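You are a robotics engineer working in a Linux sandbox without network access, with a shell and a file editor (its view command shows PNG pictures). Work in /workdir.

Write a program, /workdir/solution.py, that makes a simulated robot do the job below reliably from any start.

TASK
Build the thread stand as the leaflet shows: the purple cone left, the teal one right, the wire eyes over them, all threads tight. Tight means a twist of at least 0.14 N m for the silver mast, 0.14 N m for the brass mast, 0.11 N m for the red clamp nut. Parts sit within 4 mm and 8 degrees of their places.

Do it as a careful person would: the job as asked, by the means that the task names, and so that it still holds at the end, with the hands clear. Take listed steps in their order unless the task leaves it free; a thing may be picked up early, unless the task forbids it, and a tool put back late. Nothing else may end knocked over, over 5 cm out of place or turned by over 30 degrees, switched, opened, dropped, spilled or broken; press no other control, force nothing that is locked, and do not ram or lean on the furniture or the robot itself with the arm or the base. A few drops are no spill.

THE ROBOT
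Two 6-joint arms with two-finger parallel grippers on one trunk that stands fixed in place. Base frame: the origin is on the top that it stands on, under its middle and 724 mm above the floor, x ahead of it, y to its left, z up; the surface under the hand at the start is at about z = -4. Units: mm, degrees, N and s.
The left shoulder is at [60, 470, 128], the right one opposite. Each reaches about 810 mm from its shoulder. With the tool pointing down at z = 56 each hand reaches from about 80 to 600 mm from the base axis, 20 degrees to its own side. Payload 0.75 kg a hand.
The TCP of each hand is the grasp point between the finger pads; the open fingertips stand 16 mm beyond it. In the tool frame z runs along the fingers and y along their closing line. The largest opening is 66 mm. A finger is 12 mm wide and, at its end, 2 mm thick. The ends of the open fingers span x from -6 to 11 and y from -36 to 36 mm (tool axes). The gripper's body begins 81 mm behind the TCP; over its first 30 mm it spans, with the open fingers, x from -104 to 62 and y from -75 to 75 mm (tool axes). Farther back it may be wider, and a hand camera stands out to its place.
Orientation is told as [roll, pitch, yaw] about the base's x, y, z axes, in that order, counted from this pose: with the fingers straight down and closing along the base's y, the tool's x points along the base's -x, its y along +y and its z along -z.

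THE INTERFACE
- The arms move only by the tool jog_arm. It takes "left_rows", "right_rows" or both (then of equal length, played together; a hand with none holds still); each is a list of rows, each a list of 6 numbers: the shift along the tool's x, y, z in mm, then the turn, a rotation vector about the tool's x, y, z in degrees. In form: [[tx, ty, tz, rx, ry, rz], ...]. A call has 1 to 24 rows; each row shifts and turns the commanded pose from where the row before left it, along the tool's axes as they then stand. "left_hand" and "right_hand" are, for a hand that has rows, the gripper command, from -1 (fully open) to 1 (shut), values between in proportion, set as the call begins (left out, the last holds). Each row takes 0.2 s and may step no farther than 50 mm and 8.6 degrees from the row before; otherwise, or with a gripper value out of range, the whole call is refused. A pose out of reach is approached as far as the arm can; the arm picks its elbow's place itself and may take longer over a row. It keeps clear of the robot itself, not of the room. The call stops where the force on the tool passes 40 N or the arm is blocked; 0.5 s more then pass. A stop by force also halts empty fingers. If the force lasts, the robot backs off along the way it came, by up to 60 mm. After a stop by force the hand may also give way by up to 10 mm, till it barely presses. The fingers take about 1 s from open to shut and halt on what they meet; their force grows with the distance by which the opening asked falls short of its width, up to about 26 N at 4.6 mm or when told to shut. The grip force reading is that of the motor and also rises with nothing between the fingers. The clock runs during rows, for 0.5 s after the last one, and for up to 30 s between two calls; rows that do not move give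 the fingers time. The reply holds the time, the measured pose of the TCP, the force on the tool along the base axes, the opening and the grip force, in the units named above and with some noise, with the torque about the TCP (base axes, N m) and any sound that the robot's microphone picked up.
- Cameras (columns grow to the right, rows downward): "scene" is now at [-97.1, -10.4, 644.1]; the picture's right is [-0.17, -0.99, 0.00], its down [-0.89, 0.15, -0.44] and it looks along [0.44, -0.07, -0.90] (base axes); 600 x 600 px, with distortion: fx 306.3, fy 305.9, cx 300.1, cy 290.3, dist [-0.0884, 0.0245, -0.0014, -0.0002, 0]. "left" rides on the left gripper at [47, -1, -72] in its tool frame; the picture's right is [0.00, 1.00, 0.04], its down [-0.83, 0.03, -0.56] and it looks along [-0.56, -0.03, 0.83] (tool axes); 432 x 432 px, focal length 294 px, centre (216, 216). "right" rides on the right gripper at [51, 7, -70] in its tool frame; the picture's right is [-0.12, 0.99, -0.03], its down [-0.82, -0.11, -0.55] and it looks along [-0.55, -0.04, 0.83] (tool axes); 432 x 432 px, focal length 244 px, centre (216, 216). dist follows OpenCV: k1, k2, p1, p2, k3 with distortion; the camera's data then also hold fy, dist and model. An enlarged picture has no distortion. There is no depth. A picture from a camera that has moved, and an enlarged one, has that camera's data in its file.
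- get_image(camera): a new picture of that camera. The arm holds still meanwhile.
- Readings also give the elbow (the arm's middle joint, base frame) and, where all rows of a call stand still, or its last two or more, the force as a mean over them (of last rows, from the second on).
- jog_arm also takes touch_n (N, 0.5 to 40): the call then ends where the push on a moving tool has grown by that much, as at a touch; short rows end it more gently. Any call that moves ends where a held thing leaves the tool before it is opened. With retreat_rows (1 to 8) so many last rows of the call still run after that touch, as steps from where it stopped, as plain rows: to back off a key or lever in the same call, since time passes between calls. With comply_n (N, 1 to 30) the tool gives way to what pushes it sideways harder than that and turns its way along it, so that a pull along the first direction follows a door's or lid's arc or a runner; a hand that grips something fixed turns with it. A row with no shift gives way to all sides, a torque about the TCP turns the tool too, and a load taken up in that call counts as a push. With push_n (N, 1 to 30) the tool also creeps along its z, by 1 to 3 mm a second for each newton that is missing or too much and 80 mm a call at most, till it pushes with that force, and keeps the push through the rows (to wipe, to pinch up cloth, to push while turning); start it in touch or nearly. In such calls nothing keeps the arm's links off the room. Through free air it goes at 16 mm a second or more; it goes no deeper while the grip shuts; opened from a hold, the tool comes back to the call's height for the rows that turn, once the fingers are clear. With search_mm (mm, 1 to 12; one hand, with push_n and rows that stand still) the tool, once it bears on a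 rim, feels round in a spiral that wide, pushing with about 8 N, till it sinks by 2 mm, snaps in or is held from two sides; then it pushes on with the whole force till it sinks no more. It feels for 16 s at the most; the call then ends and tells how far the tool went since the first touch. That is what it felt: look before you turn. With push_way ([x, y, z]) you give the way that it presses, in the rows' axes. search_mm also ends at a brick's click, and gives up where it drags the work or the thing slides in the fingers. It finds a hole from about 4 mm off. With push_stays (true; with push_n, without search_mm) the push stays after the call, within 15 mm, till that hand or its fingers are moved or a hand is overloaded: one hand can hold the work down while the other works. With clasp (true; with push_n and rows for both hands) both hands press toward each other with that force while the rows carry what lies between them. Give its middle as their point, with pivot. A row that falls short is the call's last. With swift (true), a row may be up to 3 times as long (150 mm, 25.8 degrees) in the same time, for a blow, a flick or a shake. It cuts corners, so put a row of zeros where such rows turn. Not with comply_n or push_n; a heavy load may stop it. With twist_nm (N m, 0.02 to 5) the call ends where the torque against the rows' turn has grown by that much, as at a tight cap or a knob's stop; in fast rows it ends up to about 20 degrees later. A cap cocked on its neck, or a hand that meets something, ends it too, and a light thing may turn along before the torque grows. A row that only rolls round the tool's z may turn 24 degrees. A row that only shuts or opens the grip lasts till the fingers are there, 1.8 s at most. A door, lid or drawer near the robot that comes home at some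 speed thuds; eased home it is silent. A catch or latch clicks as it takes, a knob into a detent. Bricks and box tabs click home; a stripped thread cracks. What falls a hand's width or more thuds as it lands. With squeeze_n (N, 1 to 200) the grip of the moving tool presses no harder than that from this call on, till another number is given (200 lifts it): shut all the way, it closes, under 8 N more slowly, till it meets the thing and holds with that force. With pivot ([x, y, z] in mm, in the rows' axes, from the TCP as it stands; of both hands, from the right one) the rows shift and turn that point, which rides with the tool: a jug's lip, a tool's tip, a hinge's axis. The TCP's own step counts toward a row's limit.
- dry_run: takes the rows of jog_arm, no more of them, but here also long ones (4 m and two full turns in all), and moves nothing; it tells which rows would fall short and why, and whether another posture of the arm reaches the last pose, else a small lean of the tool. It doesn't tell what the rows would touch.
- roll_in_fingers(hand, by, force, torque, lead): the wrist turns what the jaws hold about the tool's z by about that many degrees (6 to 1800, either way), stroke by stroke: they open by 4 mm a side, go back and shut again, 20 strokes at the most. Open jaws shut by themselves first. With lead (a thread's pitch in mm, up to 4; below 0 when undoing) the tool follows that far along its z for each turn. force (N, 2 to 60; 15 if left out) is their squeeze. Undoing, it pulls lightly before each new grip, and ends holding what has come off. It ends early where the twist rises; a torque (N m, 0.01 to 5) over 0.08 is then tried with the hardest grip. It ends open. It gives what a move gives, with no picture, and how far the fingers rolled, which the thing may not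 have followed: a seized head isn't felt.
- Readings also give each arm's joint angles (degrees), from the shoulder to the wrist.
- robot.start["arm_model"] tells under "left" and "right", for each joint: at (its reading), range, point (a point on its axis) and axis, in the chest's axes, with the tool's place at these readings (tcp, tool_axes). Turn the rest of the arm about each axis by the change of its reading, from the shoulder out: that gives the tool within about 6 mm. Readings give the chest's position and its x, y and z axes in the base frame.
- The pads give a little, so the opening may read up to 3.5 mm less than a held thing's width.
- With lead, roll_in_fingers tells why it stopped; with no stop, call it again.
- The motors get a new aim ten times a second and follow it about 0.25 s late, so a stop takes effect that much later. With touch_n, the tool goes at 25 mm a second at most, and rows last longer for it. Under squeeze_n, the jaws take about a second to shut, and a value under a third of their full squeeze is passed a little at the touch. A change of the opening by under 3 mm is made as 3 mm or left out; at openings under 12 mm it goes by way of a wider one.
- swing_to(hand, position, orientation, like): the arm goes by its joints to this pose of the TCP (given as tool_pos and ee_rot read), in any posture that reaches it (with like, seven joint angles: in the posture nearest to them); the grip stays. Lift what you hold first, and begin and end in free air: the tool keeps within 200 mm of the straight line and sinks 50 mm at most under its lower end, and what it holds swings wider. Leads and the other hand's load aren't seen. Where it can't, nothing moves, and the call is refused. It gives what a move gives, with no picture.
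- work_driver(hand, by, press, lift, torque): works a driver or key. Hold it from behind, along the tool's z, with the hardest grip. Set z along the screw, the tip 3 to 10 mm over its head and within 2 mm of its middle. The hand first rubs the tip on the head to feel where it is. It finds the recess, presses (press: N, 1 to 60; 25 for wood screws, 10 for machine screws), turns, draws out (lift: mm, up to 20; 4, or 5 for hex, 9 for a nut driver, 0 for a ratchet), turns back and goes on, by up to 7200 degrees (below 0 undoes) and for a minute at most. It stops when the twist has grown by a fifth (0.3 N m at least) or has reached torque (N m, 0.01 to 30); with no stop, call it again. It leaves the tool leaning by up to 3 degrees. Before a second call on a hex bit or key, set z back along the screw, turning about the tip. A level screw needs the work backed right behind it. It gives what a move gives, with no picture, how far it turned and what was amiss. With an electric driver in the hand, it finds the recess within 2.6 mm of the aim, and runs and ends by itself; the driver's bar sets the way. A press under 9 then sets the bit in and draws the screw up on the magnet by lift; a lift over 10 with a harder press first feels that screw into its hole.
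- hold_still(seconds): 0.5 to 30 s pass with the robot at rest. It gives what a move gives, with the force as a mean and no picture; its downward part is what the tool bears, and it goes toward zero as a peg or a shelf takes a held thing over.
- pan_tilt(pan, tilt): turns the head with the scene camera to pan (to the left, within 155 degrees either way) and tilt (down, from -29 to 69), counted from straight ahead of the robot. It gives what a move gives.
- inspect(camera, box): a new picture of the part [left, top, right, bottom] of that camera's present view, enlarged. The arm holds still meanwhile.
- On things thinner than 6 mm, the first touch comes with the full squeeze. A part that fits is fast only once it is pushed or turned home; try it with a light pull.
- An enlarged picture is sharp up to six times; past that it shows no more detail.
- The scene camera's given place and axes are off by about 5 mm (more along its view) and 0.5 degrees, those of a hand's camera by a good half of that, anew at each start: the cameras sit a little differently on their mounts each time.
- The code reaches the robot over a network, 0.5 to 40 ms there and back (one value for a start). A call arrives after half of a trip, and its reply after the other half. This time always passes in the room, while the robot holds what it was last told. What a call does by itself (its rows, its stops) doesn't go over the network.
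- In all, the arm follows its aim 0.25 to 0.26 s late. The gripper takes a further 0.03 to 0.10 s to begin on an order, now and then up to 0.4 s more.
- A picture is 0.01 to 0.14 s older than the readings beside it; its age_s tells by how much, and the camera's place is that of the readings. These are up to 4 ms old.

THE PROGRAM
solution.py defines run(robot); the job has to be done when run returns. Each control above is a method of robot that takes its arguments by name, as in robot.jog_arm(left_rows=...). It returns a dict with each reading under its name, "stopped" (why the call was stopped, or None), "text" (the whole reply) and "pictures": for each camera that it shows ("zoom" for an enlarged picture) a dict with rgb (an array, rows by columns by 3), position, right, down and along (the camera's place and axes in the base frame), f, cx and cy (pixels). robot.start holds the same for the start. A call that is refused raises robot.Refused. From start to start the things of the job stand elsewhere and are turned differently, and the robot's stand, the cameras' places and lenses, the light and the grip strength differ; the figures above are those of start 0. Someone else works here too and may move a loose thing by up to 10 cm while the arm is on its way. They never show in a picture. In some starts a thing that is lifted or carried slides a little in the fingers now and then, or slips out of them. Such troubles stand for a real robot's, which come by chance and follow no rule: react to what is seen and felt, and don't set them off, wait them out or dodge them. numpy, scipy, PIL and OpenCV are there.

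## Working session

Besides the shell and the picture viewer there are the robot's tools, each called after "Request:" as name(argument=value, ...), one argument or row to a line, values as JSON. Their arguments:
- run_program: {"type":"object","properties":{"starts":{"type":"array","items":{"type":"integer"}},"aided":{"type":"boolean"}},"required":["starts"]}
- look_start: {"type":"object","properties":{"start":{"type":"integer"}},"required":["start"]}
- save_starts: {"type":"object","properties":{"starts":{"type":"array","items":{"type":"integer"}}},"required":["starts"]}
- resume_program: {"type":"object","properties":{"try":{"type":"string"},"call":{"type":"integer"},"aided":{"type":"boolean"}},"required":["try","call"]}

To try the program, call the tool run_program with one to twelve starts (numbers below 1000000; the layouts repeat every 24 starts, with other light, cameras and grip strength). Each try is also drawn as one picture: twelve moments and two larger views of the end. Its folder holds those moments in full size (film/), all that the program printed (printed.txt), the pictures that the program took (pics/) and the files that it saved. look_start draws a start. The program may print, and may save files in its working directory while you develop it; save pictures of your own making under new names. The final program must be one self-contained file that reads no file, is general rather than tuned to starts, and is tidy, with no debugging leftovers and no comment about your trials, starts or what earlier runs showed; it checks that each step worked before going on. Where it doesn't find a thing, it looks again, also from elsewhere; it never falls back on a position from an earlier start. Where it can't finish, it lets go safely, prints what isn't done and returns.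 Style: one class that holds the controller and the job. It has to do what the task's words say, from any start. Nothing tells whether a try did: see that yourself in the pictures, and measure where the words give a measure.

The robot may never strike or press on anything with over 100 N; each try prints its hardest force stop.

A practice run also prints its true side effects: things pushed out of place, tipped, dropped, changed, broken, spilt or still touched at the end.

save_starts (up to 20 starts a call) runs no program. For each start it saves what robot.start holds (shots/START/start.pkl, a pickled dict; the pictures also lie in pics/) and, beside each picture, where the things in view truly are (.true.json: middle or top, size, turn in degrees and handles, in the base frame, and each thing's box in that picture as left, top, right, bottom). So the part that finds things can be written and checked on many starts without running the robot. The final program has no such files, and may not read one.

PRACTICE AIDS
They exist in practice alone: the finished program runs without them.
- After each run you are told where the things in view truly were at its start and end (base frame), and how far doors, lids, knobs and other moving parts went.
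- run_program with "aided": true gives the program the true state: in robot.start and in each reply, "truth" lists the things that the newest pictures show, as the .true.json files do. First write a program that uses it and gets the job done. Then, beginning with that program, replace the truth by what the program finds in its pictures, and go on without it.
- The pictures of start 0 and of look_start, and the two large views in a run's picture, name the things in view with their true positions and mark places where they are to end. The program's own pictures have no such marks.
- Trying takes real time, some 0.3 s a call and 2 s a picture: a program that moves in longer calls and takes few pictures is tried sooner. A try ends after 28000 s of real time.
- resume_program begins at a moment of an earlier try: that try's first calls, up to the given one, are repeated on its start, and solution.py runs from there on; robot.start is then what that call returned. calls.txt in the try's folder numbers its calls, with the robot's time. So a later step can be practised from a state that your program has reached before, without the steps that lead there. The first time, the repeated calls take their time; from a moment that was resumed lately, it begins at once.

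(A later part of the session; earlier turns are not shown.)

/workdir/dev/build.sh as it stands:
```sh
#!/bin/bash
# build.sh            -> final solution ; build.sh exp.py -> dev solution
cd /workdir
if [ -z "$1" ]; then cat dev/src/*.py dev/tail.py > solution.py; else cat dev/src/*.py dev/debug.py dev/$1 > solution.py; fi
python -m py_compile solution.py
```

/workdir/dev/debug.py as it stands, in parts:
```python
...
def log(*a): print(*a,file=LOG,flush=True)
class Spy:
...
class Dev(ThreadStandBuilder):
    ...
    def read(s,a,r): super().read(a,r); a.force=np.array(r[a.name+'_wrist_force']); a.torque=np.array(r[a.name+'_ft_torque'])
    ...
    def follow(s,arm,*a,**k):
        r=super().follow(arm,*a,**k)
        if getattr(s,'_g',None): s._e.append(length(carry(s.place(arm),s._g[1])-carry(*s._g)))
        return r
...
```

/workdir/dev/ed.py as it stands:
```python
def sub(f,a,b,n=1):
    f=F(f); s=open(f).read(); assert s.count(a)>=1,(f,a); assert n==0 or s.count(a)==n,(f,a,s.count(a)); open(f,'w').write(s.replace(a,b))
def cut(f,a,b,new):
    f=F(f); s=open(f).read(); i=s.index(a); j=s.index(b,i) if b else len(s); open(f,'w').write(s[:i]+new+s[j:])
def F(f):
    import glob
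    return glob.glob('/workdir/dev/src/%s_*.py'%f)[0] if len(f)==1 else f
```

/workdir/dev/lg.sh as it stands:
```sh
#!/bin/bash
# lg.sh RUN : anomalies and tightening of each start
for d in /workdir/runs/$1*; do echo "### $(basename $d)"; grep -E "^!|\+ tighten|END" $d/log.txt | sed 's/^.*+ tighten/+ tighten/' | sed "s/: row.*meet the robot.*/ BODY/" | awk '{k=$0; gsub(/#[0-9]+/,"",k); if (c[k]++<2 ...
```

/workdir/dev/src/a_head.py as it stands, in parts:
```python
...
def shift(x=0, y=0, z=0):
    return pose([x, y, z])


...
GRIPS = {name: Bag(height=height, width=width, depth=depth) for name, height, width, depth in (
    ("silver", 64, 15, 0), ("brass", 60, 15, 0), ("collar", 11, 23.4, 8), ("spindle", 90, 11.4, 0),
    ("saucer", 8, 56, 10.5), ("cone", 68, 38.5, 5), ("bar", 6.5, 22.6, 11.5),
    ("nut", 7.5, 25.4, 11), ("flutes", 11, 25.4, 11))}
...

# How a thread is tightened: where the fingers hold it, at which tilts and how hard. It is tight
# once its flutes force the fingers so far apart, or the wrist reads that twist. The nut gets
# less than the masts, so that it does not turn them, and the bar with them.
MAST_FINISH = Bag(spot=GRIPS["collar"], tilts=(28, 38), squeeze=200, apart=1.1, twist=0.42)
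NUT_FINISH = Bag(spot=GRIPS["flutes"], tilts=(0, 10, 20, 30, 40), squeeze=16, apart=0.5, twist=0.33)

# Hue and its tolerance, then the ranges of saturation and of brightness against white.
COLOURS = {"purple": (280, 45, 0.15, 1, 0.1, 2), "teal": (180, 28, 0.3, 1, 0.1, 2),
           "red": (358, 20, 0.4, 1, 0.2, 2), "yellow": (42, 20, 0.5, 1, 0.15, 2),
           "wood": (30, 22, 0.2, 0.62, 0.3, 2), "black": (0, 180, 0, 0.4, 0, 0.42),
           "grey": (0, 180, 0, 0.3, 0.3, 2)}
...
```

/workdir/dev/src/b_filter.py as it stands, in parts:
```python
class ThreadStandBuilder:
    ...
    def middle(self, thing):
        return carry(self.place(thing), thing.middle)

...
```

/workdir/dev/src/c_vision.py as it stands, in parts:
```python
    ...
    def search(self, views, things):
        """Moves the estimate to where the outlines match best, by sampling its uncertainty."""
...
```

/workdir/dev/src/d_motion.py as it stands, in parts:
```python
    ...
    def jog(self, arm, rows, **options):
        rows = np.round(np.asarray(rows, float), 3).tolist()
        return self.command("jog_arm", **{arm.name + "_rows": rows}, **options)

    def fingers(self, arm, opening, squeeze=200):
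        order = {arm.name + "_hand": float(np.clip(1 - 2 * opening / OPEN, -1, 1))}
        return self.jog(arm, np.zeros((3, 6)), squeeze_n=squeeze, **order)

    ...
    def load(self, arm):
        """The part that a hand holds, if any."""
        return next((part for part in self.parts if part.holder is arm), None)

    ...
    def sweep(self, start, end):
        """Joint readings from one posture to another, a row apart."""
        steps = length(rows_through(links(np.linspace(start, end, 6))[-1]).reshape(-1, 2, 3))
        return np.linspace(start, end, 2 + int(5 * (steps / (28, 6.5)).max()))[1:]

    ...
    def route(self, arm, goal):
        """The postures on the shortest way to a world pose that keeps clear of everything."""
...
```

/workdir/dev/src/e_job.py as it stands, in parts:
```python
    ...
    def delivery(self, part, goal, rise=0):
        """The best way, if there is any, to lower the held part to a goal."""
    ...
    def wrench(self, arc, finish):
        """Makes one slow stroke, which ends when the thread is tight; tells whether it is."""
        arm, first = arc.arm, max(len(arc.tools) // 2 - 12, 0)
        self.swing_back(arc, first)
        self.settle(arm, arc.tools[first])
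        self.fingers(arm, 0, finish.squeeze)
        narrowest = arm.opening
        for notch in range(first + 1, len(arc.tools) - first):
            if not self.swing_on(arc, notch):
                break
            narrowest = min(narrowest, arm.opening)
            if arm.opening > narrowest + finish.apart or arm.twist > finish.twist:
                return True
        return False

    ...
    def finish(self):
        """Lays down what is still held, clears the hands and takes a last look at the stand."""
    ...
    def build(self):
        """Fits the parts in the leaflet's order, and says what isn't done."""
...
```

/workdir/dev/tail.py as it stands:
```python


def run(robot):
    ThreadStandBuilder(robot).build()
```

```bash
cd /workdir; dev/lg.sh 028 170 25
```

```text
### 028_start48
+ tighten silver mast True n 29 w [21.3 21.3 21.3 21.3 21.7] T [11  7 14 25 44] median 0
+ tighten brass mast True n 34 w [21.4 21.4 21.4 22.3 22.9] T [15 14 22 32 30] median 4
!  #830 jog_arm: stopped in row 4 (left hand): the held thing left the tool; the commanded pose is now the measured one
!! #830 the purple cone has left the fingers ['mount', 'bring', 'travel', 'follow']
!  #849 find purple cone scene True 80% [104. 387.   9.] lean 95 
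+ tighten clamp nut True n 30 w [24.  23.4 23.3 23.6 24.1] T [-4  9 23 24 22] median 9
== END [] t=1383
### 028_start50
+ tighten silver mast True n 30 w [23.5 22.9 22.3 22.9 23.5] T [ 9 -1 32 29 29] median 4
+ tighten brass mast True n 38 w [24.1 24.1 23.5 22.6 22.9] T [ 15  10 -10 -14  46] median 1
!  #518 track spindle 65->86% [-0.1 -0.8 -1.1  0.1 -0.1  4.1]
+ tighten clamp nut True n 20 w [24.4 24.4 24.4 24.4 24.6] T [ 9 10 17 29 35] median 6
== END [] t=1318
### 028_start56
+ tighten silver mast True n 28 w [21.4 21.4 21.4 21.8 22.6] T [ 9 18 27 41 28] median 2
+ tighten brass mast True n 39 w [21.8 21.8 21.8 22.2 23. ] T [ 6 10 18 28 24] median 1
+ tighten clamp nut True n 41 w [23.4 23.4 23.4 23.8 24.2] T [ 8 18 29 26 30] median 7
== END [] t=1301
### 028_start57
!  #87 find saucer scene True 82% [142. 190.   4.] lean 19 was [ -45. -305.   15.]
+ tighten silver mast True n 32 w [22.1 22.1 22.1 22.9 23.6] T [11 23 39 34 19] median 1
+ tighten brass mast True n 39 w [22.3 22.2 22.2 22.8 23.6] T [-3 19 18 32 27] median 3
+ tighten clamp nut True n 46 w [23.8 23.8 24.  24.1 24.8] T [ 9 19 24 26 26] median 7
== END [] t=1427
### 028_start58
+ tighten silver mast True n 29 w [22.1 22.1 22.  21.1 20.9] T [40 10  9 -3 47] median 4
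+ tighten brass mast True n 32 w [21.1 21.1 21.1 21.1 21.1] T [-3  3  8 17 44] median 2
!  #758 track purple cone 18->88% [  3.8   0.  -25.1   1.3  -1.6   0.3]
+ tighten clamp nut True n 29 w [24.3 23.8 22.9 22.9 23.6] T [14  4  9 32 24] median 8
== END [] t=1355
### 028_start67
!  #86 track silver mast 79->83% [-0.1 -0.1  0.1 -0.2  0.   0.3]
+ tighten silver mast True n 34 w [22.1 21.4 21.4 22.3 23. ] T [ 6 22 36 41 27] median 2
+ tighten brass mast True n 29 w [21.6 21.6 21.6 21.6 22.3] T [ 8 25 28 27 47] median 4
!  #847 jog_arm: heard: thud / stopped in row 8 (right hand): the held thing left the tool; the commanded pose is now the measured one
!! #847 the guide bar has left the fingers ['mount', 'bring', 'travel', 'follow']
!  #867 find guide bar scene True 90% [-89.   7.  13.] lean 9 
!  #975 weak clamp nut 6%
!  #975 reconsider clamp nut 6->27% lean 96
!  #977 find clamp nut right True 81% [-149.  -36.   -2.] lean 0 was [-142. -102.    3.]
!! #977 the clamp nut is not where it was ['mount', 'grasp', 'reach_in']
!  #1259 skew 3.3 81%
+ tighten clamp nut True n 22 w [23.5 23.5 23.5 23.7 24.6] T [19 22 23 31 26] median 4
== END [] t=1589
```

View /workdir/runs/028_start56/film.png

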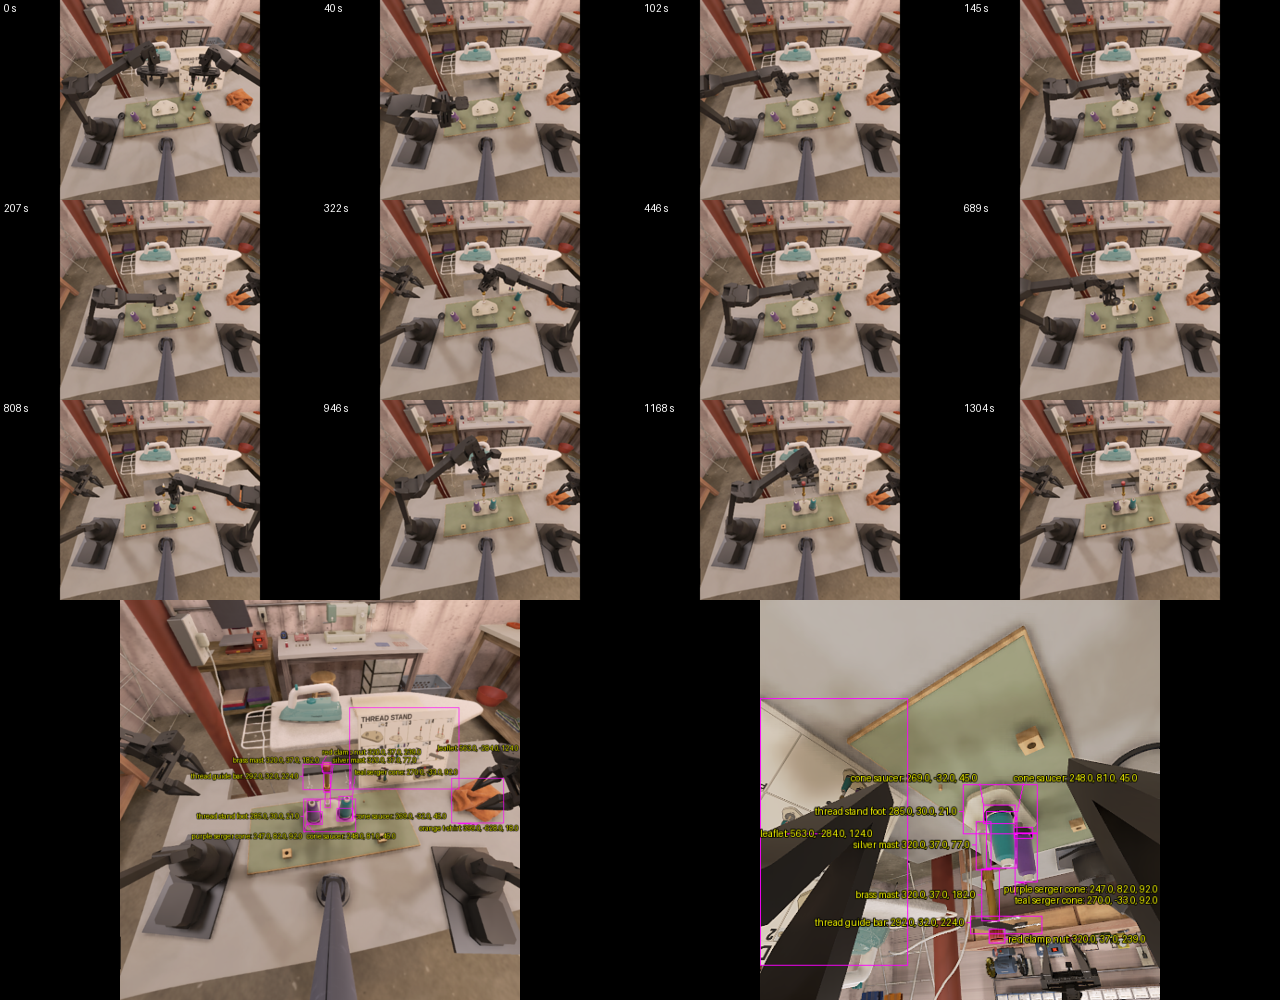

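```bash
cd /workdir && cat > dev/ft.py <<'E'
import re,sys,glob,numpy as np
for d in sorted(glob.glob('/workdir/runs/%s*'%sys.argv[1])):
    last=None; out=[]; step=''
    for l in open(d+'/log.txt'):
        if l.startswith('=='): step=l[3:].split('#')[0].strip()
        m=re.search(r'#(\d+) (STAND (\w+).*foot|FOOT) \[([^\]]*)\]',l)
        if m:
            p=np.array(m[4].split(),float)
            if last is not None and np.hypot(*(p-last)[:2])>0.9: out.append('#%s %s/%s %.1f'%(m[1],m[3] or 'FOOT',step,np.hypot(*(p-last)[:2])))
            if last is None: first=p
            last=p
    t=open(d+'/log.txt').read()
    print(d[-11:],first,'->',last,out,'retries',len(re.findall('FOOT',t)))
E
python dev/ft.py 028; python dev/ft.py 024
```

```text
028_start48 [45.7 -0.1  0.1] -> [45.7 -0.9 -0.3] ['#186 silver/screw 1.1'] retries 0
028_start50 [45.7 -0.3  0.1] -> [45.3 -0.6 -0.2] [] retries 1
028_start56 [45.6  0.5  0.1] -> [52.2  1.5 -1.1] ['#1029 clamp/screw 3.7', '#1107 clamp/tighten 2.8'] retries 0
028_start57 [45.8  0.2  0.2] -> [46.1  0.1  0.1] [] retries 1
028_start58 [45.8 -0.  -0.1] -> [46.5 -1.1 -0.4] [] retries 2
028_start67 [46.  -0.2 -0.3] -> [45.4 -1.2 -0.9] ['#242 silver/tighten 1.7'] retries 1
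024_start27 [45.6 -0.   0.1] -> [45.9 -2.7 -1.7] ['#162 silver/screw 2.2', '#393 brass/screw 1.1'] retries 2
024_start28 [45.7  0.2  0.1] -> [44.9 -1.  -0.7] ['#229 silver/tighten 1.6'] retries 0
024_start30 [45.7 -0.2 -0.1] -> [46.7  0.9  0.6] [] retries 0
024_start39 [45.6 -0.3  0.1] -> [46.2 -0.4 -0.4] [] retries 0
```

```bash
cd /workdir && sed -n '/== clamp nut/,$p' runs/028_start56/log.txt | sed -n '/== screw/,$p' | cut -c1-700; for s in 48 50 56 57 58 67; do grep -hE "arc clamp|STAND clamp" runs/028_start$s/log.txt | sed 's/tilt \[.*foot/foot/; s/clamp nut//; s/^.*+ //' | tr '\n' '|' | cut -c1-330; echo; done
```

```text
== screw #884 t=930 cpu=109
  #887 look boa 94%/272 sil 72%/140 bra 85%/321 con 90%/245 con 91%/251 bar 85%/907 nut 76%/289 | arms 0.1 0.1
+ #887 skew -0.0 85%
+ run_down 6.20
  #895 look boa 90%/141 bra 90%/182 sau 66%/118 con 89%/245 bar 92%/789 nut 77%/475 | arms 0.4 0.0
+ arc clamp nut left tilt 10 deg 165.0
 w23.8 T11 F8, w23.8 T6 F9, w25.4 T5 F9, w23.8 T9 F10, w25.0 T8 F12, w25.4 T8 F1, w23.8 T9 F10, w25.0 T10 F12, w23.8 T8 F9, w24.2 T7 F6, w23.8 T8 F6, w24.2 T10 F6, w23.8 T12 F7, w24.6 T7 F5,
  #1026 look boa 85%/216 foo 71%/624 d4 sil 70%/272 d4 bra 88%/221 d4 sau 70%/382 d3 sau 79%/227 d5 con 85%/386 d5 con 87%/603 d3 bar 89%/367 d4 nut 80%/156 d4 | arms 0.8 0.5
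  #1029 look bra 92%/184 con 93%/104 bar 87%/1059 nut 79%/505 | arms 0.1 0.4
+ #1029 STAND clamp nut at [-0.1 -0.1  1.2] tilt [-0.6  0.2] foot [49.5  0.4 -1.4] 79%
  #1032 look boa 90%/147 sil 75%/148 bra 85%/268 con 89%/175 con 92%/295 bar 87%/881 nut 67%/292 | arms 0.1 0.1
+ #1032 skew -0.3 87%
== tighten #1032 t=1215 cpu=113
  #1037 look boa 92%/81 bra 91%/218 sau 71%/89 con 91%/219 bar 85%/792 nut 82%/486 | arms 0.1 0.0
+ arc clamp nut left tilt 10 deg 172.5
 w25.0 T8 F10, w25.0 T5 F7, w25.0 T5 F10, w25.0 T8 F9, w25.0 T3 F11, w25.0 T3 F9, w25.0 T3 F11, w25.0 T7 F11, w25.0 T3 F11, w25.0 T3 F1, w25.0 T6 F8, w25.0 T2 F0, w25.0 T10 F4, w25.0 T5 F7, w25.0 T5 F6, w25.0 T7 F4, w25.0 T7 F7, w25.0 T7 F7, w25.0 T6 F7, w25.0 T8 F8, w25.0 T9 F9, w25.0 T5 F9, w25.0 T10 F10, w23.8 T12 F9, w23.8 T8 F8, w23.8 T4 F8, w23.8 T14 F6, w23.8 T6 F5, w23.8 T4 F6, w23.8 T3 F5, w23.4 T6 F5, w23.4 T4 F4, w23.4 T9 F3, w23.4 T6 F8, w23.4 T7 F11, w23.4 T7 F10, w23.4 T8 F12, w23.4 T17 F12, w23.4 T28 F10, w23.8 T26 F9, w24.2 T29 F9,
  #1104 look boa 87%/198 foo 71%/622 d3 sil 72%/269 d3 bra 89%/243 d3 sau 69%/382 d3 sau 78%/227 d2 con 85%/386 d2 con 88%/604 d3 bar 77%/357 d3 nut 80%/155 d3 | arms 0.3 0.4
  #1107 look bra 92%/217 con 94%/95 bar 89%/1048 nut 79%/507 | arms 0.3 0.2
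+ #1107 STAND clamp nut at [ 0.1 -0.1  0.5] tilt [-0.5  0.5] foot [52.1  1.3 -1.2] 79%
+ tighten clamp nut True n 41 w [23.4 23.4 23.4 23.8 24.2] T [ 8 18 29 26 30] median 7
  #1110 look boa 90%/120 sil 78%/143 bra 88%/280 sau 53%/61 con 88%/175 con 93%/299 bar 83%/879 nut 71%/297 | arms 0.1 0.2
+ #1110 skew -0.3 83%
  #1115 look boa 89%/419 foo 72%/806 sil 73%/350 bra 86%/278 sau 71%/339 sau 73%/360 con 86%/587 con 86%/573 bar 84%/151 | arms 0.4 0.3
  #1118 look boa 93%/221 foo 83%/373 sil 79%/320 bra 87%/275 sau 81%/155 sau 71%/480 con 90%/794 con 89%/472 bar 85%/78 | arms 0.7 0.2
+ #1118 STAND purple cone at [0.3 1.  0.1] tilt [0.1 0. ] foot [52.2  1.6 -1.1] 90%
  #1121 look boa 89%/420 foo 73%/804 sil 76%/350 bra 87%/281 sau 72%/338 sau 72%/366 con 86%/586 con 86%/572 bar 86%/153 | arms 0.5 0.3
  #1124 look boa 92%/195 foo 76%/536 sil 79%/384 bra 89%/319 sau 74%/443 sau 74%/193 con 87%/543 con 90%/772 bar 84%/94 | arms 0.3 0.2
+ #1124 STAND teal cone at [-1.2 -0.1  0.1] tilt [0.1 0. ] foot [52.2  1.5 -1.1] 90%
  #1127 look boa 93%/141 sil 78%/139 bra 89%/348 con 87%/253 con 92%/290 bar 83%/937 nut 68%/302 | arms 0.2 0.1
+ #1127 skew -0.5 83%
== END [] t=1301
#1102 STAND  at [-0.3  0.3  6.5] foot [45.6 -0.6 -0.3] 75%|arc  right tilt 10 deg 165.0|#1217 STAND  at [-0.1  0.1  1. ] foot [45.5 -1.  -0.3] 79%|arc  right tilt 10 deg 165.0|#1286 STAND  at [-0.2  0.2  0.4] foot [45.7 -1.  -0.2] 77%|

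#997 STAND  at [0.1 0.  6.5] foot [45.1 -0.4 -0.1] 78%|arc  right tilt 10 deg 202.5|#1120 STAND  at [0.  0.  0.7] foot [45.2 -0.6 -0.2] 76%|arc  right tilt 10 deg 202.5|#1168 STAND  at [0.  0.  0.4] foot [45.2 -0.6 -0.2] 78%|

#884 STAND  at [-0.  -0.2  6.6] foot [45.8  0.1 -0.2] 79%|arc  left tilt 10 deg 165.0|#1029 STAND  at [-0.1 -0.1  1.2] foot [49.5  0.4 -1.4] 79%|arc  left tilt 10 deg 172.5|#1107 STAND  at [ 0.1 -0.1  0.5] foot [52.1  1.3 -1.2] 79%|

#978 STAND  at [ 0.2 -0.   6.3] foot [45.9  0.1  0.1] 75%|arc  right tilt 20 deg 142.5|#1149 STAND  at [ 0.  -0.   1.3] foot [46.   0.   0.1] 79%|arc  right tilt 20 deg 142.5|#1257 STAND  at [ 0.  -0.   0.4] foot [46.  -0.1  0. ] 77%|

#1093 STAND  at [0.  0.1 5.9] foot [46.4 -0.8 -0.2] 76%|arc  right tilt 10 deg 217.5|#1234 STAND  at [-0.1 -0.1  0.9] foot [46.4 -1.1 -0.2] 76%|arc  right tilt 10 deg 225.0|#1304 STAND  at [-0.1 -0.1  0.5] foot [46.5 -1.1 -0.4] 77%|

#1039 STAND  at [-0.1  0.   7.3] foot [45.3 -1.  -0.9] 79%|arc  right tilt 20 deg 150.0|#1256 STAND  at [ 0.1 -0.1  0.9] foot [45.4 -1.3 -0.8] 80%|arc  right tilt 20 deg 142.5|#1364 STAND  at [-0.1 -0.1  0.5] foot [45.4 -1.4 -1. ] 77%|
```

```bash
cd /workdir && python - <<'E'
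exec(open('dev/ed.py').read())
cut('a','# How a thread is tightened','# Hue and its','''# How a thread is tightened: where the fingers hold it, at which tilts and how hard. It is tight
# once the wrist has read the least twist (the task's, plus its own friction) and the flutes force
# the fingers so far apart, or once it reads the most. The nut gets less than the masts, so that
# it does not turn them, and the bar with them.
MAST_FINISH = Bag(spot=GRIPS["collar"], tilts=(28, 38), squeeze=200,
                  apart=1.1, least=0.14 + 0.08, most=0.42)
NUT_FINISH = Bag(spot=GRIPS["flutes"], tilts=(0, 10, 20, 30, 40), squeeze=17,
                 apart=0.5, least=0.11 + 0.09, most=0.33)

''')
sub('e','''        narrowest = arm.opening
''','''        narrowest, twist = arm.opening, 0
''')
sub('e','''            narrowest = min(narrowest, arm.opening)
            if arm.opening > narrowest + finish.apart or arm.twist > finish.twist:
''','''            narrowest, twist = min(narrowest, arm.opening), max(twist, arm.twist)
            if twist > (finish.least if arm.opening > narrowest + finish.apart else finish.most):
''')
E
cat > dev/drop.py <<'E'
class Drop(Dev):
    def bring(s,part,goal,rise=0):
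        i=[k for k,p in enumerate(s.parts) if p is part][0]
        if i in s.todrop and rise and (way:=s.delivery(part,goal,rise)):
            s.todrop.remove(i); arm=way.arm; j=arm.joints; path=[]
            for q in s.route(arm,shift(z=rise+15)@way.tool): path+=list(s.sweep(j,q)); j=q
            s.follow(arm,np.array(path[:min(s.rng.integers(2,9),len(path)-2)]))
            log('!  DROP',part.name,s.middle(part).round()); s.fingers(arm,min(arm.opening+7,66)); s.jog(arm,np.zeros((3,6))); s.fingers(arm,0)
        super().bring(part,goal,rise)
    def install(s,p): return p.kind!='nut' and super().install(p) or p.kind=='nut' and s.nut_only(p)
    def screw(s,p):
        if p.kind=='nut': raise SystemExit
        super().screw(p)
    def nut_only(s,p):
        try: return Dev.install(s,p)
        except SystemExit: log('!  NUT ON'); return True
def run(robot):
    B=Drop(Spy(robot)); B.rng=np.random.default_rng(int(abs(sum(robot.start['left_tool_pos'])*10)))
    B.todrop=[int(B.rng.integers(0,2)),int(B.rng.integers(2,4)),int(B.rng.integers(4,6)),int(B.rng.integers(6,8)),8,9]; B.build()
E
dev/build.sh drop.py
```

```text
(no output)
```

Request:
run_program(
  starts=[5,7,11,12],
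  aided=true,
)

```text
start 5: the program ran to its end; ended at 1310 s after 1378 calls; force stops 0; side effects: none; picture: runs/029_start5/film.png
truly, at the start (base frame, mm): thread guide bar middle [145.0, -52.0, 16.0], turned 101.0 degrees; wooden spindle middle [126.0, 108.0, 69.0], turned 64.0 degrees; cone saucer middle [146.0, 226.0, 17.0], turned 65.0 degrees; purple serger cone middle [336.0, -286.0, 60.0], turned -66.0 degrees; wooden spindle middle [135.0, -238.0, 69.0], turned -8.0 degrees; cone saucer middle [169.0, -320.0, 17.0], turned -87.0 degrees; teal serger cone middle [268.0, 178.0, 60.0], turned 68.0 degrees; silver mast middle [294.0, 124.0, 67.0], turned 16.0 degrees; brass mast middle [336.0, -187.0, 68.0], turned 89.0 degrees; red clamp nut middle [190.0, -180.0, 19.0], turned 98.0 degrees; thread stand foot middle [269.0, -48.0, 27.0], turned -85.0 degrees; thread stand parts board middle [225.0, -52.0, 14.0], turned -85.0 degrees; leaflet middle [504.0, -405.0, 132.0], turned -85.0 degrees; iron heat dial middle [722.0, -3.0, 233.0], turned to 0.0 degrees (shut 0.0, open 270.0); iron middle [721.0, 11.0, 230.0], turned -85.0 degrees
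truly, at the end (base frame, mm): thread guide bar middle [278.0, -47.0, 225.0], turned -86.0 degrees; cone saucer middle [238.0, 5.0, 50.0], turned 124.0 degrees; purple serger cone middle [238.0, 6.0, 97.0], turned -30.0 degrees; cone saucer middle [248.0, -106.0, 50.0], turned -37.0 degrees; teal serger cone middle [247.0, -107.0, 97.0], turned 69.0 degrees; silver mast middle [304.0, -46.0, 82.0], turned -7.0 degrees; brass mast middle [304.0, -46.0, 184.0], turned 79.0 degrees; red clamp nut middle [304.0, -46.0, 246.0], turned 141.0 degrees; leaflet middle [508.0, -414.0, 132.0], turned -85.0 degrees; orange t-shirt middle [305.0, -714.0, 25.0], its own corners (two of the hem, then the upper outer ends) [[323.0, -720.0, 0.0], [284.0, -665.0, 0.0], [259.0, -631.0, 4.0], [377.0, -780.0, 0.0]], the middle of its top edge [294.0, -599.0, 0.0], 24% lying open; thread stand foot middle [269.0, -49.0, 27.0], turned -85.0 degrees; thread stand parts board middle [224.0, -52.0, 14.0], turned -85.0 degrees
truly, parts that move: iron heat dial turns from 0 (shut) to 270 (open) degrees: 0 at the start, 0 to 0 on the way, 0 at the end
Mishap: the spindle has left the fingers.
Mishap: the saucer has left the fingers.
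Mishap: the purple cone has left the fingers.
Mishap: the guide bar has left the fingers.
Mishap: the clamp nut has left the fingers.
Not done: the clamp nut is not fast in its place.

start 7: the program ran to its end; ended at 433 s after 402 calls; force stops 0; side effects: none; picture: runs/029_start7/film.png
truly, at the start (base frame, mm): thread guide bar middle [128.0, -68.0, 14.0], turned 96.0 degrees; wooden spindle middle [97.0, 109.0, 67.0], turned -113.0 degrees; cone saucer middle [26.0, 165.0, 11.0], turned 123.0 degrees; purple serger cone middle [258.0, 234.0, 58.0], turned -146.0 degrees; wooden spindle middle [143.0, -226.0, 67.0], turned -157.0 degrees; cone saucer middle [186.0, -332.0, 15.0], turned 113.0 degrees; teal serger cone middle [303.0, -294.0, 58.0], turned -21.0 degrees; silver mast middle [284.0, 110.0, 66.0], turned 40.0 degrees; brass mast middle [308.0, -185.0, 67.0], turned 94.0 degrees; red clamp nut middle [176.0, -226.0, 18.0], turned 60.0 degrees; leaflet middle [503.0, -388.0, 130.0], turned -83.0 degrees; orange t-shirt middle [315.0, -704.0, 23.0], its own corners (two of the hem, then the upper outer ends) [[334.0, -709.0, -1.0], [292.0, -656.0, -1.0], [266.0, -623.0, 3.0], [390.0, -767.0, -2.0]], the middle of its top edge [299.0, -590.0, -1.0], 24% lying open; cream pillowcase middle [747.0, -362.0, 160.0], its own corners [[606.0, -196.0, 157.0], [607.0, -203.0, 159.0], [605.0, -202.0, 161.0], [613.0, -197.0, 162.0]], 28% lying open
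truly, at the end (base frame, mm): thread guide bar middle [128.0, -68.0, 14.0], turned 96.0 degrees; wooden spindle middle [97.0, 109.0, 67.0], turned -113.0 degrees; cone saucer middle [25.0, 165.0, 11.0], turned 123.0 degrees; purple serger cone middle [258.0, 234.0, 58.0], turned -146.0 degrees; wooden spindle middle [143.0, -226.0, 67.0], turned -157.0 degrees; cone saucer middle [186.0, -332.0, 15.0], turned 113.0 degrees; teal serger cone middle [303.0, -294.0, 58.0], turned -21.0 degrees; silver mast middle [285.0, -38.0, 81.0], turned 94.0 degrees; brass mast middle [403.0, -67.0, 6.0], turned -179.0 degrees; red clamp nut middle [176.0, -226.0, 18.0], turned 60.0 degrees; leaflet middle [503.0, -388.0, 130.0], turned -83.0 degrees; orange t-shirt middle [315.0, -704.0, 23.0], its own corners (two of the hem, then the upper outer ends) [[334.0, -709.0, -1.0], [292.0, -656.0, -1.0], [266.0, -623.0, 3.0], [390.0, -767.0, -2.0]], the middle of its top edge [299.0, -590.0, -1.0], 24% lying open; thread stand foot middle [250.0, -42.0, 26.0], turned -84.0 degrees; thread stand parts board middle [204.0, -47.0, 12.0], turned -82.0 degrees
truly, parts that move: iron heat dial turns from 0 (shut) to 270 (open) degrees: 0 at the start, 0 to 0 on the way, 0 at the end
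Mishap: the brass mast has left the fingers.
Mishap: no hand can take the brass mast to its seat.
Mishap: no hand can take the brass mast to its seat.
Mishap: no hand can take the brass mast to its seat.
Mishap: no hand can take the brass mast to its seat.
Mishap: no hand can take the brass mast to its seat.
Mishap: no hand can take the brass mast to its seat.
Mishap: no hand can take the brass mast to its seat.
Mishap: no hand can take the brass mast to its seat.
Not done: the brass mast is not fast in its place.
Not done: the spindle is not fast in its place.
Not done: the spindle is not fast in its place.
Not done: the saucer is not fast in its place.
Not done: the saucer is not fast in its place.
Not done: the purple cone is not fast in its place.
Not done: the teal cone is not fast in its place.
Not done: the guide bar is not fast in its place.
Not done: the clamp nut is not fast in its place.

start 11: the program ran to its end; ended at 1076 s after 1014 calls; force stops 1, the hardest at 42 N; side effects: none; picture: runs/029_start11/film.png
truly, at the start (base frame, mm): thread guide bar middle [145.0, -42.0, 10.0], turned 93.0 degrees; wooden spindle middle [133.0, 129.0, 64.0], turned -98.0 degrees; cone saucer middle [181.0, 181.0, 11.0], turned -48.0 degrees; purple serger cone middle [344.0, 197.0, 55.0], turned 67.0 degrees; wooden spindle middle [139.0, -211.0, 64.0], turned 125.0 degrees; cone saucer middle [184.0, -405.0, 0.0], turned -9.0 degrees; teal serger cone middle [259.0, -262.0, 55.0], turned 107.0 degrees; silver mast middle [297.0, 135.0, 62.0], turned 104.0 degrees; brass mast middle [286.0, -171.0, 63.0], turned 95.0 degrees; red clamp nut middle [114.0, -162.0, 13.0], turned -74.0 degrees; leaflet middle [478.0, -415.0, 126.0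], turned -90.0 degrees; cream pillowcase middle [724.0, -416.0, 156.0], its own corners [[603.0, -234.0, 153.0], [603.0, -241.0, 155.0], [601.0, -240.0, 157.0], [610.0, -236.0, 157.0]], 28% lying open; orange t-shirt middle [255.0, -705.0, 19.0], its own corners (two of the hem, then the upper outer ends) [[273.0, -713.0, -6.0], [238.0, -655.0, -6.0], [215.0, -619.0, -2.0], [322.0, -776.0, -6.0]], the middle of its top edge [252.0, -590.0, -6.0], 24% lying open; ironing board middle [726.0, -320.0, -288.0], turned -89.0 degrees
truly, at the end (base frame, mm): thread guide bar middle [144.0, -40.0, 10.0], turned 95.0 degrees; wooden spindle middle [240.0, 17.0, 79.0], turned 177.0 degrees; cone saucer middle [240.0, 18.0, 45.0], turned -9.0 degrees; purple serger cone middle [434.0, 96.0, 13.0], turned -3.0 degrees; wooden spindle middle [241.0, -96.0, 79.0], turned 134.0 degrees; cone saucer middle [241.0, -96.0, 45.0], turned -26.0 degrees; teal serger cone middle [259.0, -262.0, 55.0], turned 107.0 degrees; silver mast middle [302.0, -39.0, 77.0], turned -140.0 degrees; brass mast middle [302.0, -39.0, 181.0], turned -119.0 degrees; red clamp nut middle [114.0, -162.0, 13.0], turned -74.0 degrees; leaflet middle [478.0, -415.0, 126.0], turned -90.0 degrees; orange t-shirt middle [255.0, -705.0, 19.0], its own corners (two of the hem, then the upper outer ends) [[273.0, -713.0, -6.0], [238.0, -655.0, -6.0], [215.0, -619.0, -2.0], [322.0, -776.0, -6.0]], the middle of its top edge [252.0, -590.0, -6.0], 24% lying open; thread stand foot middle [266.0, -39.0, 21.0], turned -89.0 degrees; thread stand parts board middle [221.0, -40.0, 8.0], turned -89.0 degrees
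truly, parts that move: iron heat dial turns from 0 (shut) to 270 (open) degrees: 0 at the start, 0 to 0 on the way, 0 at the end
Mishap: the brass mast has left the fingers.
Mishap: the spindle has left the fingers.
Mishap: the fingers have missed the spindle.
Mishap: the saucer has left the fingers.
Mishap: the purple cone has left the fingers.
Mishap: no hand can take the purple cone to its seat.
Mishap: no hand can take the purple cone to its seat.
Mishap: no hand can take the purple cone to its seat.
Mishap: no hand can take the purple cone to its seat.
Mishap: no hand can take the purple cone to its seat.
Mishap: no hand can take the purple cone to its seat.
Mishap: no hand can take the purple cone to its seat.
Mishap: no hand can take the purple cone to its seat.
Not done: the purple cone is not fast in its place.
Not done: the teal cone is not fast in its place.
Not done: the guide bar is not fast in its place.
Not done: the clamp nut is not fast in its place.

start 12: the program ran to its end; ended at 1877 s after 3033 calls; force stops 0; side effects: ts cone0 on the floor; picture: runs/029_start12/film.png
truly, at the start (base frame, mm): thread guide bar middle [131.0, -90.0, 11.0], turned 107.0 degrees; wooden spindle middle [91.0, 132.0, 67.0], turned 71.0 degrees; cone saucer middle [125.0, 257.0, 12.0], turned -48.0 degrees; purple serger cone middle [264.0, 281.0, 58.0], turned -17.0 degrees; wooden spindle middle [154.0, -217.0, 67.0], turned 38.0 degrees; cone saucer middle [208.0, -352.0, 12.0], turned 137.0 degrees; teal serger cone middle [283.0, -226.0, 58.0], turned 94.0 degrees; silver mast middle [279.0, 120.0, 66.0], turned 46.0 degrees; brass mast middle [342.0, -171.0, 66.0], turned -146.0 degrees; red clamp nut middle [209.0, -172.0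, 15.0], turned 159.0 degrees; thread stand foot middle [255.0, -19.0, 23.0], turned -80.0 degrees; thread stand parts board middle [209.0, -27.0, 10.0], turned -80.0 degrees; leaflet middle [530.0, -347.0, 126.0], turned -80.0 degrees; iron middle [698.0, 82.0, 225.0], turned -80.0 degrees; orange t-shirt middle [350.0, -678.0, 20.0], its own corners (two of the hem, then the upper outer ends) [[369.0, -683.0, -5.0], [325.0, -631.0, -5.0], [297.0, -600.0, -1.0], [428.0, -738.0, -5.0]], the middle of its top edge [329.0, -566.0, -5.0], 24% lying open
truly, at the end (base frame, mm): thread guide bar middle [131.0, -90.0, 11.0], turned 107.0 degrees; wooden spindle middle [216.0, 35.0, 83.0], turned 75.0 degrees; cone saucer middle [217.0, 34.0, 48.0], turned -71.0 degrees; purple serger cone middle [1103.0, 77.0, -706.0], turned -54.0 degrees; wooden spindle middle [240.0, -82.0, 83.0], turned 53.0 degrees; cone saucer middle [240.0, -81.0, 48.0], turned 74.0 degrees; teal serger cone middle [283.0, -227.0, 58.0], turned 94.0 degrees; silver mast middle [292.0, -12.0, 81.0], turned 35.0 degrees; brass mast middle [292.0, -12.0, 188.0], turned -156.0 degrees; red clamp nut middle [209.0, -172.0, 15.0], turned 159.0 degrees; leaflet middle [530.0, -347.0, 126.0], turned -80.0 degrees; orange t-shirt middle [350.0, -678.0, 20.0], its own corners (two of the hem, then the upper outer ends) [[369.0, -683.0, -5.0], [325.0, -631.0, -5.0], [297.0, -600.0, -1.0], [428.0, -738.0, -5.0]], the middle of its top edge [329.0, -566.0, -5.0], 24% lying open
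truly, parts that move: iron heat dial turns from 0 (shut) to 270 (open) degrees: 0 at the start, 0 to 0 on the way, 0 at the end
Mishap: the silver mast is not seen in the fingers.
Mishap: the spindle has left the fingers.
Mishap: the saucer has left the fingers.
Mishap: the purple cone has left the fingers.
Mishap: the purple cone was not found.
Mishap: the purple cone was not found.
Mishap: the purple cone was not found.
Mishap: the purple cone was not found.
Mishap: the purple cone was not found.
Mishap: the purple cone was not found.
Mishap: the purple cone was not found.
Mishap: the purple cone was not found.
Not done: the purple cone is not fast in its place.
Not done: the teal cone is not fast in its place.
Not done: the guide bar is not fast in its place.
Not done: the clamp nut is not fast in its place.
```

```bash
cd /workdir; dev/lg.sh 029 150 45
```

```text
### 029_start11
+ tighten silver mast True n 30 w [22.6 22.1 21.3 21.8 22.5] T [13  8 28 36 31] median 4
!  DROP brass mast [ 65. -30. 193.]
!  #271 jog_arm: heard: thud
!! #275 the brass mast has left the fingers ['mount', 'bring', 'travel', 'follow']
!  #297 find brass mast scene True 71% [-15. -41.  20.] lean 100 
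+ tighten brass mast True n 35 w [21.4 21.4 21.4 22.1 22.6] T [12 22 22 39 23] median 3
!  DROP spindle [-12.  84. 109.]
!  #533 track spindle 52->76% [-4.9 11.1 -1.7  8.1  3.8 -0.2]
!  #546 track spindle 10->81% [-18.8  12.1  -0.9   8.   12.5   0. ]
!  #559 track spindle 14->84% [-21.   14.   -7.2   9.   13.1   2.6]
!  #572 track spindle 21->90% [-15.6  13.6  -2.3   8.8   9.5   4.4]
!  #573 jog_arm: stopped in row 2 (left hand): the held thing left the tool; the commanded pose is now the measured one
!! #573 the spindle has left the fingers ['mount', 'insert', 'align', 'settle', 'follow']
!  #596 find spindle scene True 90% [-35.  18.   7.] lean 93 
!! #619 the fingers have missed the spindle ['mount', 'grasp']
!  #654 jog_arm: stopped in row 2 (right hand): the force on the tool passed its limit at 42 N (the readings are from after the stop); the commanded p
!  DROP saucer [  23. -281.  120.]
!! #806 the saucer has left the fingers ['mount', 'bring', 'travel', 'follow']
!  #825 find saucer scene True 74% [  29. -283.    7.] lean 0 
!  DROP purple cone [ 52. 117. 232.]
!  #969 jog_arm: heard: thud
!! #973 the purple cone has left the fingers ['mount', 'bring', 'travel', 'follow']
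!  #993 find purple cone scene True 77% [216. 133.  11.] lean 94 
!! #993 no hand can take the purple cone to its seat ['mount']
!! #996 no hand can take the purple cone to its seat ['mount']
== END ['purple cone', 'teal cone', 'guide bar', 'clamp nut'] t=985
### 029_start12
!  DROP silver mast [ 93.  37. 105.]
!  #106 weak silver mast 20%
!! #106 the silver mast is not seen in the fingers ['mount', 'insert', 'watch']
!  #113 track silver mast 20->86% [ -3.1   9.6 -31.7   7.    2.7  -3.5]
+ tighten silver mast True n 31 w [22.1 22.1 22.1 22.1 22.4] T [ 1 12 27 21 43] median 1
+ tighten brass mast True n 33 w [23.8 23.5 22.1 22.1 22.4] T [20  6 11 28 44] median 5
!  DROP spindle [-12. -87. 114.]
!  #504 jog_arm: stopped in row 3 (right hand): the held thing left the tool; the commanded pose is now the measured one
!! #504 the spindle has left the fingers ['mount', 'bring', 'travel', 'follow']
!  #526 find spindle scene True 84% [-4. -8. 20.] lean 88 
!  DROP saucer [-23. 200. 121.]
!  #675 jog_arm: heard: thud
!! #679 the saucer has left the fingers ['mount', 'bring', 'travel', 'follow']
!  #699 find saucer scene True 82% [-23. 200.   7.] lean 0 
!  #722 track saucer 68->72% [-0.  -0.   0.   0.   0.1  1.8]
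!  DROP purple cone [112. 250. 116.]
!  #841 jog_arm: heard: thud, thud, thud
!! #844 the purple cone has left the fingers ['mount', 'bring', 'travel', 'follow']
!  #862 find purple cone scene False 0% [ 1.  0. 23.] lean 180 
!  #866 find purple cone left False 0% [ 1.  0. 23.] lean 180 
!  #870 find purple cone right False 0% [ 1.  0. 23.] lean 180 
!  #883 find purple cone left False 0% [ 1.  0. 23.] lean 180 
!  #950 find purple cone right False 0% [ 1.  0. 23.] lean 180 
!  #1013 find purple cone left False 33% [ 1.  0. 23.] lean 180 
!! #1121 the purple cone was not found ['seek']
!  #1135 find purple cone scene False 0% [ 1.  0. 23.] lean 180 
!! #1393 the purple cone was not found ['seek']
!  #1652 find purple cone right False 21% [ 1.  0. 23.] lean 180 
!  #1871 find purple cone left False 31% [ 1.  0. 23.] lean 180 
!  #2483 find purple cone right False 35% [ 1.  0. 23.] lean 180 
!  #2756 find purple cone right False 35% [ 1.  0. 23.] lean 180 
!  #3002 find purple cone right False 38% [ 1.  0. 23.] lean 180 
== END ['purple cone', 'teal cone', 'guide bar', 'clamp nut'] t=1877
### 029_start5
!  DROP silver mast [ 89.  38. 102.]
!  #107 track silver mast 38->76% [  0.7  -0.2 -21.5  -0.3  -0.6  -2.6]
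!  #120 track silver mast 20->83% [-4.8 11.1  0.8  7.9  3.7 -5.2]
!  #133 track silver mast 19->81% [-5.5  8.4 -0.1  7.   4.5 -2. ]
!  #146 track silver mast 17->80% [-5.  11.3  1.   8.4  3.5  2.8]
+ tighten silver mast True n 31 w [20.8 20.8 20.8 21.8 22.4] T [13 18 15 30 20] median 3
+ tighten brass mast True n 32 w [21.1 21.1 21.3 22.1 22.6] T [20 23 38 33 21] median 4
!  DROP spindle [-20. -88. 114.]
!! #545 the spindle has left the fingers ['mount', 'bring', 'travel', 'follow']
!  #564 find spindle scene True 96% [-23. -88.  62.] lean 1 
!  DROP saucer [ -27. -227.   78.]
!! #812 the saucer has left the fingers ['mount', 'bring', 'travel', 'follow']
!  #832 find saucer scene True 87% [ -26. -228.    7.] lean 1 
!  DROP purple cone [ 62. -96. 197.]
!  #918 jog_arm: heard: thud
!! #922 the purple cone has left the fingers ['mount', 'bring', 'travel', 'follow']
!  #945 find purple cone scene True 93% [ 185. -141.   14.] lean 100 
!  DROP guide bar [-89.  -6.  79.]
!! #1149 the guide bar has left the fingers ['mount', 'bring', 'travel', 'follow']
!  #1168 find guide bar scene True 91% [-89.  -6.   6.] lean 0 
!  DROP clamp nut [-44. -71. 234.]
!  #1264 jog_arm: heard: thud
!! #1268 the clamp nut has left the fingers ['mount', 'bring', 'travel', 'follow']
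!  #1287 find clamp nut scene True 67% [-40. -45.   9.] lean 0 
!  #1321 track clamp nut 70->75% [ 0.  -0.1 -0.  -0.3 -0.1 -0.6]
!  #1347 track clamp nut 71->75% [-0.2 -0.   0.1  0.2  0.7  0.9]
!  NUT ON
== END ['clamp nut'] t=1307
### 029_start7
+ tighten silver mast True n 30 w [21.1 21.1 21.1 21.1 21.7] T [10 21 26 18 42] median 1
!  DROP brass mast [ 87. -96. 184.]
!  #293 jog_arm: heard: thud
!! #297 the brass mast has left the fingers ['mount', 'bring', 'travel', 'follow']
!  #317 find brass mast scene True 79% [198. -47.  -0.] lean 92 
!! #318 no hand can take the brass mast to its seat ['mount']
!! #330 no hand can take the brass mast to its seat ['mount']
== END ['brass mast', 'spindle', 'spindle', 'saucer', 'saucer', 'purple cone', 'teal cone', 'guide bar', 'clamp nut'] t=339
```

```bash
cd /workdir && cat > dev/sl.py <<'E'
import re,sys,glob,numpy as np
for d in sorted(sum((glob.glob('/workdir/runs/%s*'%a) for a in sys.argv[1:]),[])):
    last=None; out=[]
    for l in open(d+'/log.txt'):
        if l.startswith('+ plan'): last=None; tilt=re.search(r'tilt (\d+)',l)[1]; k=0
        if 'left the fingers' in l: out.append('LOST(%s t%s %s)'%(l.split()[3],tilt,l.split("'")[3]))
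        m=re.search(r'^ +([a-z ]+) at .*in hand \[([^\]]*)\] \[([^\]]*)\]',l)
        if m:
            p=np.array(m[2].split(),float); a=np.array(m[3].split(),float); k+=1
            if last is not None and np.linalg.norm(p-last[0])>1.5: out.append('%s t%s k%d %.0fmm %.0fdeg'%(m[1][:6],tilt,k,np.linalg.norm(p-last[0]),np.linalg.norm(a-last[1])))
            last=p,a
    print(d[-11:],'; '.join(out))
E
python dev/sl.py 021 024 028; grep -h "plan.*cone" runs/02[48]*/log.txt | awk '{print $7}' | sort -n | uniq -c | tr '\n' ' '; python - <<'E'
import json,glob,numpy as np
for s in range(0,24,2):
    T=json.load(open(glob.glob(f'/workdir/shots/{s}/pics/*scene.true.json')[0])); T=T if isinstance(T,list) else T.get('things',T)
    D={t['name']:t for t in T}
    if 'leaflet' in D and 'thread stand parts board' in D:
        b,l=D['thread stand parts board'],D['leaflet']; a=np.radians(b['yaw']+90); R=np.array([[np.cos(a),np.sin(a),0],[-np.sin(a),np.cos(a),0],[0,0,1]])
        print(s,(R@np.subtract(l['centre'],b['centre'])).round(),l['size'],l['yaw']-b['yaw'],l.get('tilt'),b['size'])
E
```

```text
021_start25 spindl t0 k4 3mm 2deg; spindl t0 k4 4mm 2deg; spindl t0 k6 2mm 2deg
021_start26 spindl t0 k6 2mm 1deg; teal c t0 k2 4mm 1deg; guide  t12 k2 5mm 2deg
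021_start27 
021_start28 spindl t0 k4 3mm 2deg; spindl t0 k7 2mm 2deg; spindl t0 k4 2mm 1deg
024_start27 spindl t0 k4 3mm 2deg; spindl t0 k7 6mm 2deg; spindl t0 k8 6mm 1deg; purple t0 k2 2mm 1deg; clamp  t12 k2 2mm 1deg
024_start28 
024_start30 spindl t0 k7 2mm 1deg; saucer t24 k2 2mm 1deg; LOST(teal t0 bring); LOST(clamp t60 lay_down)
024_start39 LOST(guide t36 lift)
028_start48 brass  t24 k2 2mm 1deg; LOST(purple t0 bring)
028_start50 silver t12 k4 2mm 2deg
028_start56 spindl t0 k4 2mm 1deg; teal c t0 k2 2mm 1deg
028_start57 silver t12 k4 2mm 1deg; spindl t0 k4 2mm 1deg; teal c t24 k2 3mm 3deg
028_start58 spindl t0 k5 2mm 1deg; spindl t0 k7 3mm 2deg; spindl t0 k12 3mm 2deg
028_start67 silver t12 k4 2mm 2deg; spindl t0 k2 2mm 1deg; saucer t24 k2 3mm 1deg; purple t0 k2 2mm 1deg; LOST(guide t12 bring); guide  t12 k2 5mm 0deg
     12 0       4 12       2 24       1 36       2 48       1 60 0 [ 244. -362.  117.] [420.0, 193.0, 265.0] 0.0 0 [629.0, 267.0, 30.0]
2 [ 251. -345.  117.] [420.0, 193.0, 265.0] 1.0 0 [655.0, 278.0, 32.0]
4 [ 247. -360.  117.] [420.0, 193.0, 265.0] 0.0 0 [644.0, 273.0, 31.0]
6 [ 254. -354.  117.] [420.0, 193.0, 265.0] -2.0 0 [637.0, 270.0, 31.0]
8 [ 259. -364.  117.] [420.0, 193.0, 265.0] -1.0 0 [633.0, 269.0, 31.0]
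10 [ 249. -409.  118.] [420.0, 193.0, 265.0] 0.0 0 [614.0, 260.0, 30.0]
12 [ 261. -371.  116.] [420.0, 193.0, 265.0] 0.0 0 [648.0, 275.0, 31.0]
14 [ 244. -361.  117.] [420.0, 193.0, 265.0] 0.0 0 [642.0, 272.0, 31.0]
16 [ 249. -359.  118.] [420.0, 193.0, 265.0] 0.0 0 [612.0, 260.0, 30.0]
18 [ 252. -396.  118.] [420.0, 193.0, 265.0] 1.0 0 [611.0, 259.0, 30.0]
20 [ 260. -391.  117.] [420.0, 193.0, 265.0] 0.0 0 [641.0, 272.0, 31.0]
22 [ 254. -348.  117.] [420.0, 193.0, 265.0] 1.0 0 [652.0, 276.0, 32.0]
```

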